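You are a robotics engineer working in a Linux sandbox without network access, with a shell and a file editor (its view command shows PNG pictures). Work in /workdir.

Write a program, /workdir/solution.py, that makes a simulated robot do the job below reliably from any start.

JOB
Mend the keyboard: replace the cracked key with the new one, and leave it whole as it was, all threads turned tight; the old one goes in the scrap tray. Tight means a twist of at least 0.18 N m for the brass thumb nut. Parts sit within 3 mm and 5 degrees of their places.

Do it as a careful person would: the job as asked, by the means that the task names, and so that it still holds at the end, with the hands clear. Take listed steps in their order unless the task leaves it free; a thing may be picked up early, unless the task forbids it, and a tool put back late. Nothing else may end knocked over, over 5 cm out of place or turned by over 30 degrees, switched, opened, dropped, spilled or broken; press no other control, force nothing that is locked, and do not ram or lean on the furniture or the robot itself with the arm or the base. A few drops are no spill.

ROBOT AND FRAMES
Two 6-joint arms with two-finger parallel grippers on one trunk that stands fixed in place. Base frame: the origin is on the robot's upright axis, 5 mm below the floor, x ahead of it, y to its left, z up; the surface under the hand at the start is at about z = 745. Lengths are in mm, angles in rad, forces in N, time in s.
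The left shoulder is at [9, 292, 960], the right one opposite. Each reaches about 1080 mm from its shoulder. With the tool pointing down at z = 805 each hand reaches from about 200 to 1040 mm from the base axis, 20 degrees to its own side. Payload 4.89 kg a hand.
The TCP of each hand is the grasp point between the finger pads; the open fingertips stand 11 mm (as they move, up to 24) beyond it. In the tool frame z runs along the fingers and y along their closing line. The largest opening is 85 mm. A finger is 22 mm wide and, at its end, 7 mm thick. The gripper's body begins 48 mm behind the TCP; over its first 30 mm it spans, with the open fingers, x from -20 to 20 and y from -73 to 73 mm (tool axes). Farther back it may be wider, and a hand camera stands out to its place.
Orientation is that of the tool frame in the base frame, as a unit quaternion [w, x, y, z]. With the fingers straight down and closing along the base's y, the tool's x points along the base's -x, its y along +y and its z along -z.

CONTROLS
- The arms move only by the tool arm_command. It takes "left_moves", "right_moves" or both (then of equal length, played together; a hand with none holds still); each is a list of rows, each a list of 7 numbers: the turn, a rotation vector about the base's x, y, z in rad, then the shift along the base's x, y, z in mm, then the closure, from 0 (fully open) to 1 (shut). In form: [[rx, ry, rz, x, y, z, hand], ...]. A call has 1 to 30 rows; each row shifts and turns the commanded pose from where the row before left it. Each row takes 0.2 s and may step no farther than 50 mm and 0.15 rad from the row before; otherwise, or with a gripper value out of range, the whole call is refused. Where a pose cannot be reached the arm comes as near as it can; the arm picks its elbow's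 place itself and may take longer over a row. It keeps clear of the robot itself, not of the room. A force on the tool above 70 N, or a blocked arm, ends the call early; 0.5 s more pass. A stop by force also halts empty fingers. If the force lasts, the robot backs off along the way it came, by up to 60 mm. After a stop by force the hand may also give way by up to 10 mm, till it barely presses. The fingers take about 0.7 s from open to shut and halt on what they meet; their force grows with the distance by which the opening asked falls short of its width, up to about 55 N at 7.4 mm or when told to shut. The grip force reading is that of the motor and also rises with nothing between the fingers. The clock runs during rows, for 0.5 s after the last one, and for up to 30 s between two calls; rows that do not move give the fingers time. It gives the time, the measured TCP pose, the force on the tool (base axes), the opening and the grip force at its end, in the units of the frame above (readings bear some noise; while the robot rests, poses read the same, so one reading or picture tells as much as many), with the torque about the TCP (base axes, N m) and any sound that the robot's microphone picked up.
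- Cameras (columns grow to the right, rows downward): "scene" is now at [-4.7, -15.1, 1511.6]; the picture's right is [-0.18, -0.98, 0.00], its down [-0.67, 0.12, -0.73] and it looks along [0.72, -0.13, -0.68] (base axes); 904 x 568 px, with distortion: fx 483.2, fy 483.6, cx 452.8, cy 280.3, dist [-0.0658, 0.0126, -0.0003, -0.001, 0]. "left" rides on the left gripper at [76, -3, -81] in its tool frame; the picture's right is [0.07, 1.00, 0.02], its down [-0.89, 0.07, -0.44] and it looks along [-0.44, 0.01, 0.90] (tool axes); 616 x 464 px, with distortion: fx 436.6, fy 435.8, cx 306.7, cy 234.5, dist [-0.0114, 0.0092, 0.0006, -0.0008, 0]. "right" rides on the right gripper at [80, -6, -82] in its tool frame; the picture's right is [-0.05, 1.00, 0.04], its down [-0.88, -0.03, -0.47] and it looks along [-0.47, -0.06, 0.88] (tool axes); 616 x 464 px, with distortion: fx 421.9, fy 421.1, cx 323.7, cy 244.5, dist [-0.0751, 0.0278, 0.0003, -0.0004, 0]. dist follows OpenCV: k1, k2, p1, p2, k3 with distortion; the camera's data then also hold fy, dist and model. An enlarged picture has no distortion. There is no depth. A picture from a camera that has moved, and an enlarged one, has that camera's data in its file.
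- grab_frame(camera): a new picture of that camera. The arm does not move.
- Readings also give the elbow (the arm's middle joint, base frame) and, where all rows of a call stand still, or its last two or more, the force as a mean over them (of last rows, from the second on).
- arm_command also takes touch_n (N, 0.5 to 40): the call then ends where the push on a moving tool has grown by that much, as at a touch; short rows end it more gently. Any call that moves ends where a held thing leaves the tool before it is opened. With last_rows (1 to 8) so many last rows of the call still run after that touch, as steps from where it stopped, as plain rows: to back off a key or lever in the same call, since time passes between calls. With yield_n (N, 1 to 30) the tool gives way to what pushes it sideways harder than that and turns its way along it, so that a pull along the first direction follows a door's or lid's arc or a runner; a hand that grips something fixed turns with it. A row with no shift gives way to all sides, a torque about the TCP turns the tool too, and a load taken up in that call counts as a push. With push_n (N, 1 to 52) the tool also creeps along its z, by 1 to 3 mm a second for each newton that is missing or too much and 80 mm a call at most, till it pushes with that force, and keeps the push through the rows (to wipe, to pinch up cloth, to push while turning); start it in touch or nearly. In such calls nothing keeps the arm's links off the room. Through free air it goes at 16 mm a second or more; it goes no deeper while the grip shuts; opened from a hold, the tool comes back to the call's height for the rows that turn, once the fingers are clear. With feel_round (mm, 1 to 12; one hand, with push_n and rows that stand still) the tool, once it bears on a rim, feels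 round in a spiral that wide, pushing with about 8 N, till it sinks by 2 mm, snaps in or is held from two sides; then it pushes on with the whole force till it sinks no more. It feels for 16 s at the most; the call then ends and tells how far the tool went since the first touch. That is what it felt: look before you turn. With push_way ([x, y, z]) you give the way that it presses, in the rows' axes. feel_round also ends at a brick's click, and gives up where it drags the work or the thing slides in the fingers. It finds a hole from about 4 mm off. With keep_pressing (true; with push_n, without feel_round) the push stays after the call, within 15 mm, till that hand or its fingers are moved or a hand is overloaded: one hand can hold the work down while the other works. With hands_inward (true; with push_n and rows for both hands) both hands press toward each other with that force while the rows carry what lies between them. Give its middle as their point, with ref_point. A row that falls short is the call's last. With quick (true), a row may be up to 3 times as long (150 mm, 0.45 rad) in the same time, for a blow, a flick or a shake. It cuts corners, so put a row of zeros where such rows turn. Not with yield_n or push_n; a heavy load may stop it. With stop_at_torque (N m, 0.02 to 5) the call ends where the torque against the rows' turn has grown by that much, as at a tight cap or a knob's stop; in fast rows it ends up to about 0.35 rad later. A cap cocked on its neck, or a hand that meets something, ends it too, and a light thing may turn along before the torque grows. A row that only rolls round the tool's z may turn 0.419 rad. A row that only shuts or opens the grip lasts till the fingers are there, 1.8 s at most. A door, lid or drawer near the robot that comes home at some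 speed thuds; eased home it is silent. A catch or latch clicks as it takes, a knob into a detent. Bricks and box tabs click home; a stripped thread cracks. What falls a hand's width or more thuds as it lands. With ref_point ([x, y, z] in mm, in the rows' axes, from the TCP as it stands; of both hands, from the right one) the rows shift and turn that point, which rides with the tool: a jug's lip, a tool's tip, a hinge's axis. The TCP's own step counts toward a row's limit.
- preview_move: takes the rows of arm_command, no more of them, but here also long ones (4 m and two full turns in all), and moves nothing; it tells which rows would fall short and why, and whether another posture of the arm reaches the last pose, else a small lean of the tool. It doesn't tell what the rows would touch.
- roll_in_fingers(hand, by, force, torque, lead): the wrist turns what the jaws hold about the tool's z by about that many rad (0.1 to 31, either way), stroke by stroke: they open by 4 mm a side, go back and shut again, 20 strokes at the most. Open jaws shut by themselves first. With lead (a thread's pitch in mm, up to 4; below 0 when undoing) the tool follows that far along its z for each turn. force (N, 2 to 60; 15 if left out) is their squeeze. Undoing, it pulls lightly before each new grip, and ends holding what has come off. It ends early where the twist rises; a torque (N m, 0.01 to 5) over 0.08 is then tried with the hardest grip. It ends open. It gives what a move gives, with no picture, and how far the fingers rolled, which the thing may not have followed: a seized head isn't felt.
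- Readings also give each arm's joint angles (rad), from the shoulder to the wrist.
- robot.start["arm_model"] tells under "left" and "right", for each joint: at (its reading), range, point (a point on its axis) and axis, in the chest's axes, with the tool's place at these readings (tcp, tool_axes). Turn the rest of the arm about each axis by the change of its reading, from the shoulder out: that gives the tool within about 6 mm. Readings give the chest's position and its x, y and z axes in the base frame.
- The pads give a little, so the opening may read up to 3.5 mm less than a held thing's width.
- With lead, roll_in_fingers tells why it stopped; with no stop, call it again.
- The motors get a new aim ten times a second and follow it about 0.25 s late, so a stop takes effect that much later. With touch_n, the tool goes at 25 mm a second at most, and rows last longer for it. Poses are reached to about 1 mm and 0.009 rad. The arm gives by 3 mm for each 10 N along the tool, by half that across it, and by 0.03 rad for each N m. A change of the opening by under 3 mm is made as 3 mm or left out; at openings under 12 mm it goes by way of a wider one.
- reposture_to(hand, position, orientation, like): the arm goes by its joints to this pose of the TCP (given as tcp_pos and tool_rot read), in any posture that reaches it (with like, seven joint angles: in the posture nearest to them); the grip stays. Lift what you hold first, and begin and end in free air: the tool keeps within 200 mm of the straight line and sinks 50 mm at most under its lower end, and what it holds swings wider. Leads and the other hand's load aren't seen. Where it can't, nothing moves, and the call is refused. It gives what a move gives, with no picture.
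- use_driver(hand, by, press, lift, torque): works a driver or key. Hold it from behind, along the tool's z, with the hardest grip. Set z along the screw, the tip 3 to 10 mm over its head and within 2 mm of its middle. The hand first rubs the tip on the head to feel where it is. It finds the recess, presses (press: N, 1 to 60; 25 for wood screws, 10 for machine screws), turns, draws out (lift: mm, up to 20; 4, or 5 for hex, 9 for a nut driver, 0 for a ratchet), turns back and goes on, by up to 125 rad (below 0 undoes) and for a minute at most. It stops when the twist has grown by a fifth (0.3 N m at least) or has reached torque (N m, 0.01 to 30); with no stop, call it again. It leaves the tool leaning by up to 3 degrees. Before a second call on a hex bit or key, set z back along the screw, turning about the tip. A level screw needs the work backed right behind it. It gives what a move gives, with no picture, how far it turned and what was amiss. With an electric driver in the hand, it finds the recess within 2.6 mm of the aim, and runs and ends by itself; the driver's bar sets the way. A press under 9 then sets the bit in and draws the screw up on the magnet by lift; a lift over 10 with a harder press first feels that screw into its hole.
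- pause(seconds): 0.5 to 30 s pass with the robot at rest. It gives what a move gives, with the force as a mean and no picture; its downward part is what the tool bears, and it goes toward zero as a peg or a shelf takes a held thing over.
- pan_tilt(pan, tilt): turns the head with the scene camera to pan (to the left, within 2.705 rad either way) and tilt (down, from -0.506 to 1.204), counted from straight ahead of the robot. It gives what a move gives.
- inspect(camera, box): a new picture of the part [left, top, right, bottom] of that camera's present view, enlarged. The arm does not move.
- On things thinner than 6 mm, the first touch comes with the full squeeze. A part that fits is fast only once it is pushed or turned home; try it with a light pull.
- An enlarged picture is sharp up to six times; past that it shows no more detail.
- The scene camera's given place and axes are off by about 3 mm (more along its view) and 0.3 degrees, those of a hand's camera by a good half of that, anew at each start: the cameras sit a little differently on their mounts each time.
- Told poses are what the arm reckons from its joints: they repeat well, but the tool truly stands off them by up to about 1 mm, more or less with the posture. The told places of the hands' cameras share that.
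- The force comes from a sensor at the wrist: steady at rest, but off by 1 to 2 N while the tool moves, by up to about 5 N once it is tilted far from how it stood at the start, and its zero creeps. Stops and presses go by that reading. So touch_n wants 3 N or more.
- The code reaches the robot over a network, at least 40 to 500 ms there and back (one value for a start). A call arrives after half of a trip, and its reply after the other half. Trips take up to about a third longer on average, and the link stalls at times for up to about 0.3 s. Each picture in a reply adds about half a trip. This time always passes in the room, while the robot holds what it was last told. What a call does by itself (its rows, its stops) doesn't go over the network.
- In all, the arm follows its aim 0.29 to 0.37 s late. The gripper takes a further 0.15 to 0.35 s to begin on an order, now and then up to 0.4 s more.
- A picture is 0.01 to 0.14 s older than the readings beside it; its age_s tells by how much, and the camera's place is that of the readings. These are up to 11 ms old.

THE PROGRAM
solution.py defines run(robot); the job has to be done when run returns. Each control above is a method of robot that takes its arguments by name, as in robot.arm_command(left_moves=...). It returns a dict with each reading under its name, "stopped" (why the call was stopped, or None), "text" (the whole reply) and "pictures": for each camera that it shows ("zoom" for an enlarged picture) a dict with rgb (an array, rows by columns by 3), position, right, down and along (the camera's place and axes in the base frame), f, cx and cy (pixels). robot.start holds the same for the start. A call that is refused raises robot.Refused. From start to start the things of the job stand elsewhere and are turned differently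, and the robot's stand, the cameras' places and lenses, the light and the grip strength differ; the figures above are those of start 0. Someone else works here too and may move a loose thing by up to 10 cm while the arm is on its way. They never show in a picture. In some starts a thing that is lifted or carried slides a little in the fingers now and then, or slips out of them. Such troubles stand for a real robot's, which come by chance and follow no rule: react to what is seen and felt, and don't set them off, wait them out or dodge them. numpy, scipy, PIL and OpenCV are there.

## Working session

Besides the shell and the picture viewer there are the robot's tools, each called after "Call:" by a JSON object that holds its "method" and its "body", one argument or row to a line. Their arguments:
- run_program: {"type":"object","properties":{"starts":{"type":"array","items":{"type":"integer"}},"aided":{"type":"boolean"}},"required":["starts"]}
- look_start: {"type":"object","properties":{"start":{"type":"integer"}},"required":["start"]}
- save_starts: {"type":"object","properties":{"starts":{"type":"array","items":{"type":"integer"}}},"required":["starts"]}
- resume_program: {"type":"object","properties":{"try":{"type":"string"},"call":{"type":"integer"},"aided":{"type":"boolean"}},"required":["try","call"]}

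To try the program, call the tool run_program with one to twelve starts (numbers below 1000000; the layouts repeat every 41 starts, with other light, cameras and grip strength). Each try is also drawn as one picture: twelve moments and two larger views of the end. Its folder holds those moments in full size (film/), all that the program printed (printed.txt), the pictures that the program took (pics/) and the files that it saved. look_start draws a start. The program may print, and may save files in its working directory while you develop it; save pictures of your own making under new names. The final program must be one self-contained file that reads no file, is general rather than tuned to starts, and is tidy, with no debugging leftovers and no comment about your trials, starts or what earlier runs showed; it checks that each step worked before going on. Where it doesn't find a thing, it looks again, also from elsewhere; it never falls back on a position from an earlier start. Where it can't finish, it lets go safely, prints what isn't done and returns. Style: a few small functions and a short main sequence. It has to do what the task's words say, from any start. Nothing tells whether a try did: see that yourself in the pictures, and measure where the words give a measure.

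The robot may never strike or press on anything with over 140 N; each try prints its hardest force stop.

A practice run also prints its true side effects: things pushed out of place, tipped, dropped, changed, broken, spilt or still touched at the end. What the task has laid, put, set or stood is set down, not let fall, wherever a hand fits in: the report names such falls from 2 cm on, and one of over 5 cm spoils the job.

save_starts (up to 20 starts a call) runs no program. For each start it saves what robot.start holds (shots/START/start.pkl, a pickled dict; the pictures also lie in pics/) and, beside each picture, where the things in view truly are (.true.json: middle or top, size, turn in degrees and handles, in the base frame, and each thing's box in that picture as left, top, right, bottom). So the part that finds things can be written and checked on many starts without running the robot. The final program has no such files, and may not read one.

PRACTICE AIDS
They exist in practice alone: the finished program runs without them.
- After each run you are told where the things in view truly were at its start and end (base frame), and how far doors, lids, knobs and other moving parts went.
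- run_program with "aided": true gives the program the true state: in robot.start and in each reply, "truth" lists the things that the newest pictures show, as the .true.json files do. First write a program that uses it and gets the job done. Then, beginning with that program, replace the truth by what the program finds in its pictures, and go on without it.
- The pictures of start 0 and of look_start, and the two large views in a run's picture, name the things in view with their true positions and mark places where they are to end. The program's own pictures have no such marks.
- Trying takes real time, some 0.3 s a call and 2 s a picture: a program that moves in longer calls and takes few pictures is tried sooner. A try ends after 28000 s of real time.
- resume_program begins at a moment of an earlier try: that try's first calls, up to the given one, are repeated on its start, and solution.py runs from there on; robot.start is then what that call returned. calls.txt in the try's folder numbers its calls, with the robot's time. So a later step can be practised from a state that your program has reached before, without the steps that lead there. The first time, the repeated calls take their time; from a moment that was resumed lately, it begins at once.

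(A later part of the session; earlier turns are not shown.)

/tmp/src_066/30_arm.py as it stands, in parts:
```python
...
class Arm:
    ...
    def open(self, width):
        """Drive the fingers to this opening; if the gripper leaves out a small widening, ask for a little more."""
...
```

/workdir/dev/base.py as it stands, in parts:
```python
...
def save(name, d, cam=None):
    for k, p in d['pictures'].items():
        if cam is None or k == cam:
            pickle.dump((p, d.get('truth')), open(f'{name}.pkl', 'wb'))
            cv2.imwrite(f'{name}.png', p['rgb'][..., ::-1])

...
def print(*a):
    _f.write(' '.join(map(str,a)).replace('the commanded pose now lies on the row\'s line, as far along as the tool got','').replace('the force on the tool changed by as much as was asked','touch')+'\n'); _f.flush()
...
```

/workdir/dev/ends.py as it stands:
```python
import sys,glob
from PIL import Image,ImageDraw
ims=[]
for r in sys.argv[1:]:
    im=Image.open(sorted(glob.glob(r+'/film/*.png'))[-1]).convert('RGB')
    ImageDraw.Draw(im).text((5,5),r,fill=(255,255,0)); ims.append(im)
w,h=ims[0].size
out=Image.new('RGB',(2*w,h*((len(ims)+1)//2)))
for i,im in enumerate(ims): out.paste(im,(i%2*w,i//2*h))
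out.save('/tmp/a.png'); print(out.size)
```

Call:
{"method": "run_program", "body": {
  "starts": [1012,1013,1014,1015,1016,1017,1018,1019,1020,1021,1022,1023]
}}

```text
start 1012: the program ran to its end; ended at 1525 s after 374 calls; force stops 0; side effects: none; picture: runs/066_start1012/film.png
truly, at the start (base frame, mm): c piano key middle [849.0, -201.0, 795.0], turned 86.0 degrees; c sharp piano key middle [822.0, -189.0, 796.0], turned 86.0 degrees; new key middle [817.0, 68.0, 776.0], turned 70.0 degrees; d sharp piano key middle [824.0, -159.0, 796.0], turned 86.0 degrees; e piano key middle [852.0, -151.0, 795.0], turned 86.0 degrees; f piano key middle [854.0, -125.0, 795.0], turned 86.0 degrees; f sharp piano key middle [827.0, -115.0, 796.0], turned 86.0 degrees; g piano key middle [856.0, -100.0, 795.0], turned 86.0 degrees; g sharp piano key middle [829.0, -86.0, 796.0], turned 86.0 degrees; a piano key middle [858.0, -75.0, 795.0], turned 86.0 degrees; a sharp piano key middle [831.0, -57.0, 796.0], turned 86.0 degrees; b piano key middle [859.0, -50.0, 795.0], turned 86.0 degrees; key stop rail middle [773.0, -120.0, 811.0], turned 86.0 degrees; name board middle [874.0, -127.0, 829.0], turned 86.0 degrees; brass thumb nut middle [765.0, -227.0, 825.0], turned 86.0 degrees; brass thumb nut middle [780.0, -12.0, 825.0], turned 86.0 degrees
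truly, at the end (base frame, mm): c piano key middle [849.0, -201.0, 795.0], turned 86.0 degrees; c sharp piano key middle [822.0, -189.0, 796.0], turned 86.0 degrees; new key middle [850.0, -176.0, 795.0], turned 86.0 degrees; d sharp piano key middle [824.0, -159.0, 796.0], turned 86.0 degrees; e piano key middle [852.0, -151.0, 795.0], turned 86.0 degrees; f piano key middle [854.0, -125.0, 795.0], turned 86.0 degrees; f sharp piano key middle [827.0, -115.0, 796.0], turned 86.0 degrees; g piano key middle [856.0, -100.0, 795.0], turned 86.0 degrees; g sharp piano key middle [829.0, -86.0, 796.0], turned 86.0 degrees; a piano key middle [858.0, -75.0, 795.0], turned 86.0 degrees; a sharp piano key middle [831.0, -57.0, 796.0], turned 86.0 degrees; b piano key middle [859.0, -50.0, 795.0], turned 86.0 degrees; key stop rail middle [773.0, -120.0, 811.0], turned 86.0 degrees; name board middle [874.0, -128.0, 829.0], turned 86.0 degrees; brass thumb nut middle [765.0, -227.0, 825.0], turned -147.0 degrees; brass thumb nut middle [780.0, -12.0, 825.0], turned 134.0 degrees
The thumb nut bore a twist of 0.35 N m.
The thumb nut bore a twist of 0.32 N m.
The keyboard is mended.

start 1013: the program ran to its end; ended at 1693 s after 307 calls; force stops 0; side effects: none; picture: runs/066_start1013/film.png
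truly, at the start (base frame, mm): c piano key middle [774.0, -156.0, 795.0], turned 92.0 degrees; c sharp piano key middle [747.0, -147.0, 795.0], turned 92.0 degrees; new key middle [776.0, 112.0, 776.0], turned 67.0 degrees; d sharp piano key middle [746.0, -118.0, 795.0], turned 92.0 degrees; e piano key middle [772.0, -108.0, 795.0], turned 92.0 degrees; f piano key middle [772.0, -83.0, 795.0], turned 92.0 degrees; f sharp piano key middle [745.0, -75.0, 795.0], turned 92.0 degrees; g piano key middle [771.0, -59.0, 795.0], turned 92.0 degrees; g sharp piano key middle [744.0, -48.0, 795.0], turned 92.0 degrees; a piano key middle [770.0, -35.0, 795.0], turned 92.0 degrees; a sharp piano key middle [743.0, -20.0, 795.0], turned 92.0 degrees; b piano key middle [770.0, -10.0, 795.0], turned 92.0 degrees; key stop rail middle [693.0, -86.0, 810.0], turned 92.0 degrees; name board middle [791.0, -83.0, 827.0], turned 92.0 degrees; brass thumb nut middle [697.0, -189.0, 824.0], turned 92.0 degrees; brass thumb nut middle [690.0, 18.0, 824.0], turned 92.0 degrees
truly, at the end (base frame, mm): c piano key middle [774.0, -156.0, 795.0], turned 92.0 degrees; c sharp piano key middle [747.0, -147.0, 795.0], turned 92.0 degrees; new key middle [773.0, -132.0, 795.0], turned 92.0 degrees; d sharp piano key middle [746.0, -118.0, 795.0], turned 92.0 degrees; e piano key middle [772.0, -108.0, 795.0], turned 92.0 degrees; f piano key middle [772.0, -83.0, 795.0], turned 92.0 degrees; f sharp piano key middle [745.0, -75.0, 795.0], turned 92.0 degrees; g piano key middle [771.0, -59.0, 795.0], turned 92.0 degrees; g sharp piano key middle [744.0, -48.0, 795.0], turned 92.0 degrees; a piano key middle [770.0, -35.0, 795.0], turned 92.0 degrees; a sharp piano key middle [743.0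, -20.0, 795.0], turned 92.0 degrees; b piano key middle [770.0, -10.0, 795.0], turned 92.0 degrees; key stop rail middle [694.0, -86.0, 810.0], turned 92.0 degrees; name board middle [791.0, -82.0, 827.0], turned 92.0 degrees; brass thumb nut middle [697.0, -189.0, 824.0], turned 98.0 degrees; brass thumb nut middle [690.0, 18.0, 824.0], turned -52.0 degrees
The thumb nut bore a twist of 0.40 N m.
The thumb nut bore a twist of 0.39 N m.
The keyboard is mended.

start 1014: the program ran to its end; ended at 1616 s after 395 calls; force stops 0; side effects: none; picture: runs/066_start1014/film.png
truly, at the start (base frame, mm): c piano key middle [828.0, -218.0, 777.0], turned 84.0 degrees; c sharp piano key middle [804.0, -206.0, 777.0], turned 84.0 degrees; new key middle [871.0, 58.0, 759.0], turned 105.0 degrees; d sharp piano key middle [806.0, -178.0, 777.0], turned 84.0 degrees; e piano key middle [833.0, -171.0, 777.0], turned 84.0 degrees; f piano key middle [835.0, -148.0, 777.0], turned 84.0 degrees; f sharp piano key middle [810.0, -137.0, 777.0], turned 84.0 degrees; g piano key middle [838.0, -124.0, 777.0], turned 84.0 degrees; g sharp piano key middle [813.0, -110.0, 777.0], turned 84.0 degrees; a piano key middle [840.0, -101.0, 777.0], turned 84.0 degrees; a sharp piano key middle [816.0, -83.0, 777.0], turned 84.0 degrees; b piano key middle [842.0, -77.0, 777.0], turned 84.0 degrees; key stop rail middle [760.0, -140.0, 792.0], turned 84.0 degrees; name board middle [854.0, -150.0, 808.0], turned 84.0 degrees; brass thumb nut middle [750.0, -240.0, 805.0], turned 84.0 degrees; brass thumb nut middle [769.0, -41.0, 805.0], turned 84.0 degrees
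truly, at the end (base frame, mm): c piano key middle [828.0, -218.0, 777.0], turned 84.0 degrees; c sharp piano key middle [804.0, -206.0, 777.0], turned 85.0 degrees; new key middle [830.0, -195.0, 777.0], turned 85.0 degrees; d sharp piano key middle [806.0, -178.0, 777.0], turned 84.0 degrees; e piano key middle [833.0, -171.0, 777.0], turned 85.0 degrees; f piano key middle [835.0, -148.0, 777.0], turned 84.0 degrees; f sharp piano key middle [810.0, -137.0, 777.0], turned 84.0 degrees; g piano key middle [838.0, -124.0, 777.0], turned 84.0 degrees; g sharp piano key middle [813.0, -110.0, 777.0], turned 84.0 degrees; a piano key middle [840.0, -101.0, 777.0], turned 84.0 degrees; a sharp piano key middle [816.0, -83.0, 777.0], turned 84.0 degrees; b piano key middle [842.0, -77.0, 777.0], turned 84.0 degrees; key stop rail middle [760.0, -141.0, 792.0], turned 84.0 degrees; name board middle [854.0, -149.0, 808.0], turned 85.0 degrees; brass thumb nut middle [750.0, -240.0, 805.0], turned -96.0 degrees; brass thumb nut middle [769.0, -41.0, 805.0], turned -102.0 degrees
Mishap: the fingers met something over the stop rail.
The thumb nut bore a twist of 0.30 N m.
The thumb nut bore a twist of 0.40 N m.
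The thumb nut bore a twist of 0.37 N m.
The keyboard is mended.

start 1015: the program ran to its end; ended at 1827 s after 419 calls; force stops 0; side effects: none; picture: runs/066_start1015/film.png
truly, at the start (base frame, mm): c piano key middle [910.0, -72.0, 795.0], turned 96.0 degrees; c sharp piano key middle [882.0, -65.0, 795.0], turned 96.0 degrees; new key middle [828.0, 150.0, 765.0], turned -83.0 degrees; d sharp piano key middle [879.0, -36.0, 795.0], turned 96.0 degrees; e piano key middle [905.0, -23.0, 795.0], turned 96.0 degrees; f piano key middle [903.0, 1.0, 795.0], turned 96.0 degrees; f sharp piano key middle [875.0, 8.0, 795.0], turned 96.0 degrees; g piano key middle [900.0, 26.0, 795.0], turned 96.0 degrees; g sharp piano key middle [872.0, 36.0, 795.0], turned 96.0 degrees; a piano key middle [898.0, 51.0, 795.0], turned 96.0 degrees; a sharp piano key middle [869.0, 64.0, 795.0], turned 96.0 degrees; b piano key middle [895.0, 75.0, 795.0], turned 96.0 degrees; key stop rail middle [823.0, -6.0, 811.0], turned 96.0 degrees; name board middle [922.0, 3.0, 828.0], turned 96.0 degrees; brass thumb nut middle [834.0, -111.0, 824.0], turned 96.0 degrees; brass thumb nut middle [813.0, 98.0, 824.0], turned 96.0 degrees
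truly, at the end (base frame, mm): c piano key middle [910.0, -72.0, 795.0], turned 96.0 degrees; c sharp piano key middle [882.0, -65.0, 795.0], turned 96.0 degrees; new key middle [908.0, -47.0, 795.0], turned 96.0 degrees; d sharp piano key middle [879.0, -36.0, 795.0], turned 96.0 degrees; e piano key middle [905.0, -23.0, 795.0], turned 96.0 degrees; f piano key middle [903.0, 1.0, 795.0], turned 96.0 degrees; f sharp piano key middle [875.0, 8.0, 795.0], turned 96.0 degrees; g piano key middle [900.0, 26.0, 795.0], turned 96.0 degrees; g sharp piano key middle [872.0, 36.0, 795.0], turned 96.0 degrees; a piano key middle [898.0, 51.0, 795.0], turned 96.0 degrees; a sharp piano key middle [869.0, 64.0, 795.0], turned 96.0 degrees; b piano key middle [895.0, 75.0, 795.0], turned 96.0 degrees; key stop rail middle [824.0, -6.0, 811.0], turned 96.0 degrees; name board middle [922.0, 3.0, 828.0], turned 96.0 degrees; brass thumb nut middle [834.0, -111.0, 824.0], turned -44.0 degrees; brass thumb nut middle [813.0, 98.0, 824.0], turned -80.0 degrees
The thumb nut bore a twist of 0.41 N m.
The thumb nut bore a twist of 0.39 N m.
The keyboard is mended.

start 1016: the program ran to its end; ended at 1568 s after 350 calls; force stops 0; side effects: none; picture: runs/066_start1016/film.png
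truly, at the start (base frame, mm): c piano key middle [840.0, -252.0, 782.0], turned 79.0 degrees; c sharp piano key middle [815.0, -237.0, 782.0], turned 79.0 degrees; new key middle [896.0, 4.0, 762.0], turned -96.0 degrees; d sharp piano key middle [821.0, -207.0, 782.0], turned 79.0 degrees; e piano key middle [850.0, -203.0, 782.0], turned 79.0 degrees; f piano key middle [855.0, -178.0, 782.0], turned 79.0 degrees; f sharp piano key middle [830.0, -164.0, 782.0], turned 79.0 degrees; g piano key middle [860.0, -154.0, 782.0], turned 79.0 degrees; g sharp piano key middle [836.0, -136.0, 782.0], turned 79.0 degrees; a piano key middle [865.0, -129.0, 782.0], turned 79.0 degrees; a sharp piano key middle [841.0, -108.0, 782.0], turned 79.0 degrees; b piano key middle [870.0, -105.0, 782.0], turned 79.0 degrees; key stop rail middle [776.0, -162.0, 797.0], turned 79.0 degrees; name board middle [874.0, -182.0, 815.0], turned 79.0 degrees; brass thumb nut middle [755.0, -266.0, 811.0], turned 79.0 degrees; brass thumb nut middle [797.0, -58.0, 811.0], turned 79.0 degrees
truly, at the end (base frame, mm): c piano key middle [840.0, -252.0, 782.0], turned 79.0 degrees; c sharp piano key middle [815.0, -237.0, 782.0], turned 79.0 degrees; new key middle [845.0, -227.0, 782.0], turned 79.0 degrees; d sharp piano key middle [821.0, -207.0, 782.0], turned 79.0 degrees; e piano key middle [850.0, -203.0, 782.0], turned 79.0 degrees; f piano key middle [855.0, -178.0, 782.0], turned 78.0 degrees; f sharp piano key middle [830.0, -163.0, 782.0], turned 78.0 degrees; g piano key middle [860.0, -153.0, 782.0], turned 79.0 degrees; g sharp piano key middle [836.0, -136.0, 782.0], turned 79.0 degrees; a piano key middle [865.0, -129.0, 782.0], turned 78.0 degrees; a sharp piano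 key middle [841.0, -108.0, 782.0], turned 79.0 degrees; b piano key middle [870.0, -105.0, 782.0], turned 79.0 degrees; key stop rail middle [777.0, -163.0, 797.0], turned 79.0 degrees; name board middle [874.0, -182.0, 815.0], turned 79.0 degrees; brass thumb nut middle [755.0, -266.0, 811.0], turned 180.0 degrees; brass thumb nut middle [797.0, -58.0, 811.0], turned 147.0 degrees
Mishap: the new key slipped out of the fingers.
The thumb nut bore a twist of 0.39 N m.
The thumb nut bore a twist of 0.40 N m.
The keyboard is mended.

start 1017: the program ran to its end; ended at 1535 s after 314 calls; force stops 0; side effects: none; picture: runs/066_start1017/film.png
truly, at the start (base frame, mm): c piano key middle [773.0, -227.0, 777.0], turned 85.0 degrees; c sharp piano key middle [748.0, -215.0, 778.0], turned 85.0 degrees; new key middle [709.0, 67.0, 759.0], turned 104.0 degrees; d sharp piano key middle [750.0, -186.0, 778.0], turned 85.0 degrees; e piano key middle [777.0, -179.0, 777.0], turned 85.0 degrees; f piano key middle [779.0, -155.0, 777.0], turned 85.0 degrees; f sharp piano key middle [753.0, -144.0, 778.0], turned 85.0 degrees; g piano key middle [781.0, -130.0, 777.0], turned 85.0 degrees; g sharp piano key middle [756.0, -116.0, 778.0], turned 85.0 degrees; a piano key middle [783.0, -106.0, 777.0], turned 85.0 degrees; a sharp piano key middle [758.0, -89.0, 778.0], turned 85.0 degrees; b piano key middle [785.0, -82.0, 777.0], turned 85.0 degrees; key stop rail middle [701.0, -148.0, 793.0], turned 85.0 degrees; name board middle [798.0, -156.0, 810.0], turned 85.0 degrees; brass thumb nut middle [693.0, -251.0, 806.0], turned 85.0 degrees; brass thumb nut middle [710.0, -45.0, 806.0], turned 85.0 degrees
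truly, at the end (base frame, mm): c piano key middle [773.0, -227.0, 777.0], turned 85.0 degrees; c sharp piano key middle [748.0, -215.0, 778.0], turned 85.0 degrees; new key middle [775.0, -203.0, 777.0], turned 85.0 degrees; d sharp piano key middle [750.0, -186.0, 778.0], turned 85.0 degrees; e piano key middle [777.0, -179.0, 777.0], turned 85.0 degrees; f piano key middle [779.0, -155.0, 777.0], turned 85.0 degrees; f sharp piano key middle [753.0, -144.0, 778.0], turned 85.0 degrees; g piano key middle [781.0, -130.0, 777.0], turned 85.0 degrees; g sharp piano key middle [756.0, -116.0, 778.0], turned 85.0 degrees; a piano key middle [783.0, -106.0, 777.0], turned 85.0 degrees; a sharp piano key middle [758.0, -89.0, 778.0], turned 85.0 degrees; b piano key middle [785.0, -82.0, 777.0], turned 85.0 degrees; key stop rail middle [701.0, -148.0, 793.0], turned 85.0 degrees; name board middle [798.0, -157.0, 810.0], turned 85.0 degrees; brass thumb nut middle [693.0, -251.0, 806.0], turned 50.0 degrees; brass thumb nut middle [710.0, -45.0, 806.0], turned 33.0 degrees
The thumb nut bore a twist of 0.42 N m.
The thumb nut bore a twist of 0.39 N m.
The keyboard is mended.

start 1018: the program ran to its end; ended at 1702 s after 412 calls; force stops 0; side effects: none; picture: runs/066_start1018/film.png
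truly, at the start (base frame, mm): c piano key middle [866.0, -258.0, 786.0], turned 82.0 degrees; c sharp piano key middle [841.0, -244.0, 786.0], turned 82.0 degrees; new key middle [881.0, 16.0, 767.0], turned -74.0 degrees; d sharp piano key middle [844.0, -214.0, 786.0], turned 82.0 degrees; e piano key middle [873.0, -208.0, 786.0], turned 82.0 degrees; f piano key middle [876.0, -183.0, 786.0], turned 82.0 degrees; f sharp piano key middle [850.0, -171.0, 786.0], turned 82.0 degrees; g piano key middle [880.0, -158.0, 786.0], turned 82.0 degrees; g sharp piano key middle [854.0, -142.0, 786.0], turned 82.0 degrees; a piano key middle [883.0, -134.0, 786.0], turned 82.0 degrees; a sharp piano key middle [858.0, -114.0, 786.0], turned 82.0 degrees; b piano key middle [886.0, -109.0, 786.0], turned 82.0 degrees; key stop rail middle [796.0, -173.0, 802.0], turned 82.0 degrees; name board middle [895.0, -186.0, 819.0], turned 82.0 degrees; brass thumb nut middle [782.0, -278.0, 815.0], turned 82.0 degrees; brass thumb nut middle [810.0, -67.0, 815.0], turned 82.0 degrees
truly, at the end (base frame, mm): c piano key middle [866.0, -258.0, 786.0], turned 82.0 degrees; c sharp piano key middle [841.0, -244.0, 786.0], turned 82.0 degrees; new key middle [870.0, -233.0, 786.0], turned 82.0 degrees; d sharp piano key middle [844.0, -214.0, 786.0], turned 82.0 degrees; e piano key middle [873.0, -208.0, 786.0], turned 82.0 degrees; f piano key middle [876.0, -183.0, 786.0], turned 82.0 degrees; f sharp piano key middle [850.0, -171.0, 786.0], turned 82.0 degrees; g piano key middle [880.0, -158.0, 786.0], turned 82.0 degrees; g sharp piano key middle [854.0, -142.0, 786.0], turned 82.0 degrees; a piano key middle [883.0, -134.0, 786.0], turned 82.0 degrees; a sharp piano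 key middle [858.0, -114.0, 786.0], turned 82.0 degrees; b piano key middle [886.0, -109.0, 786.0], turned 82.0 degrees; key stop rail middle [797.0, -173.0, 802.0], turned 83.0 degrees; name board middle [896.0, -186.0, 819.0], turned 82.0 degrees; brass thumb nut middle [782.0, -278.0, 815.0], turned -159.0 degrees; brass thumb nut middle [810.0, -67.0, 815.0], turned 46.0 degrees
Mishap: the thumb nut slipped out of the fingers.
Mishap: the cracked key slipped out of the fingers.
Mishap: the cracked key is not where it was.
The thumb nut bore a twist of 0.44 N m.
The thumb nut bore a twist of 0.39 N m.
The keyboard is mended.

start 1019: the program ran to its end; ended at 1464 s after 304 calls; force stops 0; side effects: none; picture: runs/066_start1019/film.png
truly, at the start (base frame, mm): c piano key middle [824.0, -250.0, 777.0], turned 89.0 degrees; c sharp piano key middle [797.0, -239.0, 778.0], turned 89.0 degrees; new key middle [787.0, -12.0, 755.0], turned 96.0 degrees; d sharp piano key middle [798.0, -210.0, 778.0], turned 89.0 degrees; e piano key middle [825.0, -201.0, 777.0], turned 89.0 degrees; f piano key middle [825.0, -177.0, 777.0], turned 89.0 degrees; f sharp piano key middle [799.0, -168.0, 778.0], turned 89.0 degrees; g piano key middle [826.0, -153.0, 777.0], turned 89.0 degrees; g sharp piano key middle [799.0, -140.0, 778.0], turned 89.0 degrees; a piano key middle [826.0, -129.0, 777.0], turned 89.0 degrees; a sharp piano key middle [800.0, -113.0, 778.0], turned 89.0 degrees; b piano key middle [827.0, -105.0, 777.0], turned 89.0 degrees; key stop rail middle [747.0, -175.0, 793.0], turned 89.0 degrees; name board middle [844.0, -178.0, 810.0], turned 89.0 degrees; brass thumb nut middle [745.0, -278.0, 806.0], turned 89.0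 degrees; brass thumb nut middle [749.0, -73.0, 806.0], turned 89.0 degrees
truly, at the end (base frame, mm): c piano key middle [824.0, -250.0, 777.0], turned 89.0 degrees; c sharp piano key middle [797.0, -239.0, 778.0], turned 89.0 degrees; new key middle [824.0, -226.0, 777.0], turned 89.0 degrees; d sharp piano key middle [798.0, -210.0, 778.0], turned 89.0 degrees; e piano key middle [825.0, -201.0, 777.0], turned 89.0 degrees; f piano key middle [825.0, -177.0, 777.0], turned 89.0 degrees; f sharp piano key middle [799.0, -168.0, 778.0], turned 89.0 degrees; g piano key middle [826.0, -153.0, 777.0], turned 89.0 degrees; g sharp piano key middle [799.0, -140.0, 778.0], turned 89.0 degrees; a piano key middle [826.0, -129.0, 777.0], turned 89.0 degrees; a sharp piano key middle [800.0, -113.0, 778.0], turned 89.0 degrees; b piano key middle [827.0, -105.0, 777.0], turned 89.0 degrees; key stop rail middle [748.0, -175.0, 793.0], turned 89.0 degrees; name board middle [844.0, -177.0, 810.0], turned 89.0 degrees; brass thumb nut middle [745.0, -278.0, 806.0], turned -28.0 degrees; brass thumb nut middle [749.0, -73.0, 806.0], turned 141.0 degrees
The thumb nut bore a twist of 0.40 N m.
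The thumb nut bore a twist of 0.39 N m.
The keyboard is mended.

start 1020: the program ran to its end; ended at 1585 s after 352 calls; force stops 0; side effects: none; picture: runs/066_start1020/film.png
truly, at the start (base frame, mm): c piano key middle [827.0, -250.0, 781.0], turned 90.0 degrees; c sharp piano key middle [800.0, -240.0, 781.0], turned 90.0 degrees; new key middle [827.0, 37.0, 762.0], turned -104.0 degrees; d sharp piano key middle [800.0, -210.0, 781.0], turned 90.0 degrees; e piano key middle [827.0, -200.0, 781.0], turned 90.0 degrees; f piano key middle [827.0, -175.0, 781.0], turned 90.0 degrees; f sharp piano key middle [800.0, -166.0, 781.0], turned 90.0 degrees; g piano key middle [828.0, -151.0, 781.0], turned 90.0 degrees; g sharp piano key middle [800.0, -138.0, 781.0], turned 90.0 degrees; a piano key middle [828.0, -126.0, 781.0], turned 90.0 degrees; a sharp piano key middle [800.0, -110.0, 781.0], turned 90.0 degrees; b piano key middle [828.0, -101.0, 781.0], turned 90.0 degrees; key stop rail middle [747.0, -175.0, 797.0], turned 90.0 degrees; name board middle [847.0, -176.0, 814.0], turned 90.0 degrees; brass thumb nut middle [747.0, -281.0, 811.0], turned 90.0 degrees; brass thumb nut middle [748.0, -69.0, 811.0], turned 90.0 degrees
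truly, at the end (base frame, mm): c piano key middle [827.0, -250.0, 781.0], turned 90.0 degrees; c sharp piano key middle [800.0, -240.0, 781.0], turned 90.0 degrees; new key middle [827.0, -225.0, 781.0], turned 90.0 degrees; d sharp piano key middle [800.0, -210.0, 781.0], turned 90.0 degrees; e piano key middle [827.0, -200.0, 781.0], turned 90.0 degrees; f piano key middle [827.0, -175.0, 781.0], turned 90.0 degrees; f sharp piano key middle [800.0, -166.0, 781.0], turned 90.0 degrees; g piano key middle [828.0, -151.0, 781.0], turned 90.0 degrees; g sharp piano key middle [800.0, -138.0, 781.0], turned 90.0 degrees; a piano key middle [828.0, -126.0, 781.0], turned 90.0 degrees; a sharp piano key middle [800.0, -110.0, 781.0], turned 90.0 degrees; b piano key middle [828.0, -101.0, 781.0], turned 90.0 degrees; key stop rail middle [748.0, -176.0, 797.0], turned 90.0 degrees; name board middle [847.0, -176.0, 814.0], turned 90.0 degrees; brass thumb nut middle [747.0, -281.0, 811.0], turned -158.0 degrees; brass thumb nut middle [748.0, -69.0, 811.0], turned 87.0 degrees
Mishap: the fingers missed the thumb nut.
The thumb nut bore a twist of 0.39 N m.
The thumb nut bore a twist of 0.37 N m.
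The keyboard is mended.

start 1021: the program ran to its end; ended at 1064 s after 245 calls; force stops 0; side effects: none; picture: runs/066_start1021/film.png
truly, at the start (base frame, mm): c piano key middle [938.0, -251.0, 790.0], turned 88.0 degrees; c sharp piano key middle [913.0, -241.0, 790.0], turned 88.0 degrees; new key middle [984.0, -9.0, 767.0], turned 75.0 degrees; d sharp piano key middle [913.0, -212.0, 790.0], turned 88.0 degrees; e piano key middle [940.0, -204.0, 790.0], turned 88.0 degrees; f piano key middle [941.0, -180.0, 790.0], turned 88.0 degrees; f sharp piano key middle [915.0, -170.0, 790.0], turned 88.0 degrees; g piano key middle [941.0, -156.0, 790.0], turned 88.0 degrees; g sharp piano key middle [916.0, -143.0, 790.0], turned 88.0 degrees; a piano key middle [942.0, -132.0, 790.0], turned 88.0 degrees; a sharp piano key middle [917.0, -116.0, 790.0], turned 88.0 degrees; b piano key middle [943.0, -109.0, 790.0], turned 88.0 degrees; key stop rail middle [864.0, -177.0, 805.0], turned 88.0 degrees; name board middle [959.0, -180.0, 821.0], turned 88.0 degrees; brass thumb nut middle [861.0, -278.0, 818.0], turned 88.0 degrees; brass thumb nut middle [868.0, -76.0, 818.0], turned 88.0 degrees
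truly, at the end (base frame, mm): c piano key middle [938.0, -251.0, 790.0], turned 88.0 degrees; c sharp piano key middle [913.0, -241.0, 790.0], turned 88.0 degrees; new key middle [940.0, -227.0, 790.0], turned 88.0 degrees; d sharp piano key middle [913.0, -212.0, 790.0], turned 88.0 degrees; e piano key middle [940.0, -204.0, 790.0], turned 88.0 degrees; f piano key middle [941.0, -180.0, 790.0], turned 88.0 degrees; f sharp piano key middle [915.0, -170.0, 790.0], turned 88.0 degrees; g piano key middle [941.0, -156.0, 790.0], turned 88.0 degrees; g sharp piano key middle [916.0, -143.0, 790.0], turned 88.0 degrees; a piano key middle [942.0, -132.0, 790.0], turned 88.0 degrees; a sharp piano key middle [917.0, -116.0, 790.0], turned 88.0 degrees; b piano key middle [943.0, -109.0, 790.0], turned 88.0 degrees; key stop rail middle [865.0, -178.0, 805.0], turned 88.0 degrees; name board middle [889.0, -531.0, 767.0], turned 88.0 degrees; brass thumb nut middle [981.0, -381.0, 751.0], turned 9.0 degrees; brass thumb nut middle [838.0, -359.0, 751.0], turned -92.0 degrees
Mishap: the fingers missed the thumb nut.
Mishap: the thumb nut slipped out of the fingers.
Mishap: the thumb nut or its place is out of reach.
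Mishap: the thumb nut or its place is out of reach.
Mishap: the thumb nut or its place is out of reach.
Mishap: the thumb nut or its place is out of reach.
Mishap: the thumb nut or its place is out of reach.
Mishap: the thumb nut or its place is out of reach.
Mishap: the thumb nut or its place is out of reach.
Mishap: the thumb nut or its place is out of reach.
Mishap: the thumb nut or its place is out of reach.
Mishap: the thumb nut or its place is out of reach.
Stopped: the thumb nut or its place is out of reach. Not done: put on the thumb nut, put on the thumb nut, put on the name board

start 1022: the program ran to its end; ended at 1417 s after 362 calls; force stops 0; side effects: none; picture: runs/066_start1022/film.png
truly, at the start (base frame, mm): c piano key middle [900.0, -226.0, 784.0], turned 103.0 degrees; c sharp piano key middle [875.0, -223.0, 785.0], turned 103.0 degrees; new key middle [882.0, 79.0, 768.0], turned 103.0 degrees; d sharp piano key middle [869.0, -197.0, 785.0], turned 103.0 degrees; e piano key middle [890.0, -183.0, 784.0], turned 103.0 degrees; f piano key middle [885.0, -162.0, 784.0], turned 103.0 degrees; f sharp piano key middle [861.0, -160.0, 785.0], turned 103.0 degrees; g piano key middle [880.0, -141.0, 784.0], turned 103.0 degrees; g sharp piano key middle [855.0, -136.0, 785.0], turned 103.0 degrees; a piano key middle [875.0, -120.0, 784.0], turned 103.0 degrees; a sharp piano key middle [849.0, -112.0, 785.0], turned 103.0 degrees; b piano key middle [870.0, -99.0, 784.0], turned 103.0 degrees; key stop rail middle [817.0, -178.0, 798.0], turned 103.0 degrees; name board middle [902.0, -158.0, 813.0], turned 103.0 degrees; brass thumb nut middle [839.0, -268.0, 810.0], turned 103.0 degrees; brass thumb nut middle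 [796.0, -89.0, 810.0], turned 103.0 degrees
truly, at the end (base frame, mm): c piano key middle [900.0, -226.0, 784.0], turned 103.0 degrees; c sharp piano key middle [875.0, -223.0, 785.0], turned 103.0 degrees; new key middle [895.0, -205.0, 784.0], turned 103.0 degrees; d sharp piano key middle [869.0, -197.0, 785.0], turned 103.0 degrees; e piano key middle [890.0, -183.0, 784.0], turned 103.0 degrees; f piano key middle [885.0, -162.0, 784.0], turned 103.0 degrees; f sharp piano key middle [861.0, -160.0, 785.0], turned 103.0 degrees; g piano key middle [880.0, -141.0, 784.0], turned 103.0 degrees; g sharp piano key middle [855.0, -136.0, 785.0], turned 103.0 degrees; a piano key middle [875.0, -120.0, 784.0], turned 103.0 degrees; a sharp piano key middle [849.0, -112.0, 785.0], turned 103.0 degrees; b piano key middle [870.0, -99.0, 784.0], turned 103.0 degrees; key stop rail middle [817.0, -178.0, 798.0], turned 103.0 degrees; name board middle [902.0, -157.0, 813.0], turned 103.0 degrees; brass thumb nut middle [839.0, -268.0, 810.0], turned -24.0 degrees; brass thumb nut middle [796.0, -89.0, 810.0], turned -52.0 degrees
The thumb nut bore a twist of 0.40 N m.
The thumb nut bore a twist of 0.37 N m.
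The keyboard is mended.

start 1023: the program ran to its end; ended at 1586 s after 330 calls; force stops 0; side effects: none; picture: runs/066_start1023/film.png
truly, at the start (base frame, mm): c piano key middle [867.0, -318.0, 780.0], turned 82.0 degrees; c sharp piano key middle [842.0, -305.0, 780.0], turned 82.0 degrees; new key middle [919.0, -85.0, 743.0], turned -12.0 degrees; d sharp piano key middle [846.0, -276.0, 780.0], turned 82.0 degrees; e piano key middle [874.0, -270.0, 780.0], turned 82.0 degrees; f piano key middle [878.0, -246.0, 780.0], turned 82.0 degrees; f sharp piano key middle [853.0, -234.0, 780.0], turned 82.0 degrees; g piano key middle [881.0, -222.0, 780.0], turned 82.0 degrees; g sharp piano key middle [857.0, -207.0, 780.0], turned 82.0 degrees; a piano key middle [885.0, -198.0, 780.0], turned 82.0 degrees; a sharp piano key middle [861.0, -179.0, 780.0], turned 82.0 degrees; b piano key middle [888.0, -175.0, 780.0], turned 82.0 degrees; key stop rail middle [800.0, -235.0, 795.0], turned 82.0 degrees; name board middle [896.0, -249.0, 812.0], turned 82.0 degrees; brass thumb nut middle [785.0, -337.0, 808.0], turned 82.0 degrees; brass thumb nut middle [815.0, -133.0, 808.0], turned 82.0 degrees
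truly, at the end (base frame, mm): c piano key middle [867.0, -318.0, 780.0], turned 82.0 degrees; c sharp piano key middle [842.0, -305.0, 780.0], turned 82.0 degrees; new key middle [870.0, -294.0, 780.0], turned 82.0 degrees; d sharp piano key middle [846.0, -276.0, 780.0], turned 82.0 degrees; e piano key middle [874.0, -270.0, 780.0], turned 82.0 degrees; f piano key middle [878.0, -246.0, 780.0], turned 82.0 degrees; f sharp piano key middle [853.0, -234.0, 780.0], turned 82.0 degrees; g piano key middle [881.0, -222.0, 780.0], turned 82.0 degrees; g sharp piano key middle [857.0, -207.0, 780.0], turned 82.0 degrees; a piano key middle [885.0, -198.0, 780.0], turned 82.0 degrees; a sharp piano key middle [861.0, -179.0, 780.0], turned 82.0 degrees; b piano key middle [888.0, -175.0, 780.0], turned 82.0 degrees; key stop rail middle [801.0, -235.0, 795.0], turned 82.0 degrees; name board middle [897.0, -249.0, 812.0], turned 82.0 degrees; brass thumb nut middle [785.0, -337.0, 808.0], turned 56.0 degrees; brass thumb nut middle [815.0, -133.0, 808.0], turned 46.0 degrees
The thumb nut bore a twist of 0.38 N m.
The thumb nut bore a twist of 0.41 N m.
The keyboard is mended.
```

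```bash
cd /workdir && python3 dev/ends.py runs/066_start* && cp /tmp/a.png /tmp/ends066.png && python3 - <<'E'
from PIL import Image
import glob
fs=sorted(glob.glob('runs/066_start1021/pics/*.png'))
print([f[-12:] for f in fs[-40:]])
fs=fs[-12:]
ims=[Image.open(f).convert('RGB') for f in fs]
W=Image.new('RGB',(4*460,3*346))
for i,im in enumerate(ims):
    W.paste(im.resize((460,346)),((i%4)*460,(i//4)*346))
W.save('/tmp/b.png')
E
```

```text
(1280, 2400)
['151_zoom.png', '152_zoom.png', '159_zoom.png', '160_zoom.png', '165_zoom.png', '166_zoom.png', '169_zoom.png', '171_zoom.png', '173_zoom.png', '176_zoom.png', '177_zoom.png', '180_zoom.png', '182_zoom.png', '184_zoom.png', '188_zoom.png', '189_zoom.png', '200_zoom.png', '201_zoom.png', '205_zoom.png', '206_zoom.png', '215_zoom.png', '216_zoom.png', '223_zoom.png', '224_zoom.png', '227_zoom.png', '228_zoom.png', '236_zoom.png', '237_zoom.png', '244_zoom.png', '245_zoom.png', '247_zoom.png', '248_zoom.png', '256_zoom.png', '259_zoom.png', '261_zoom.png', '264_zoom.png', '265_zoom.png', '274_zoom.png', '276_zoom.png', '279_zoom.png']
```

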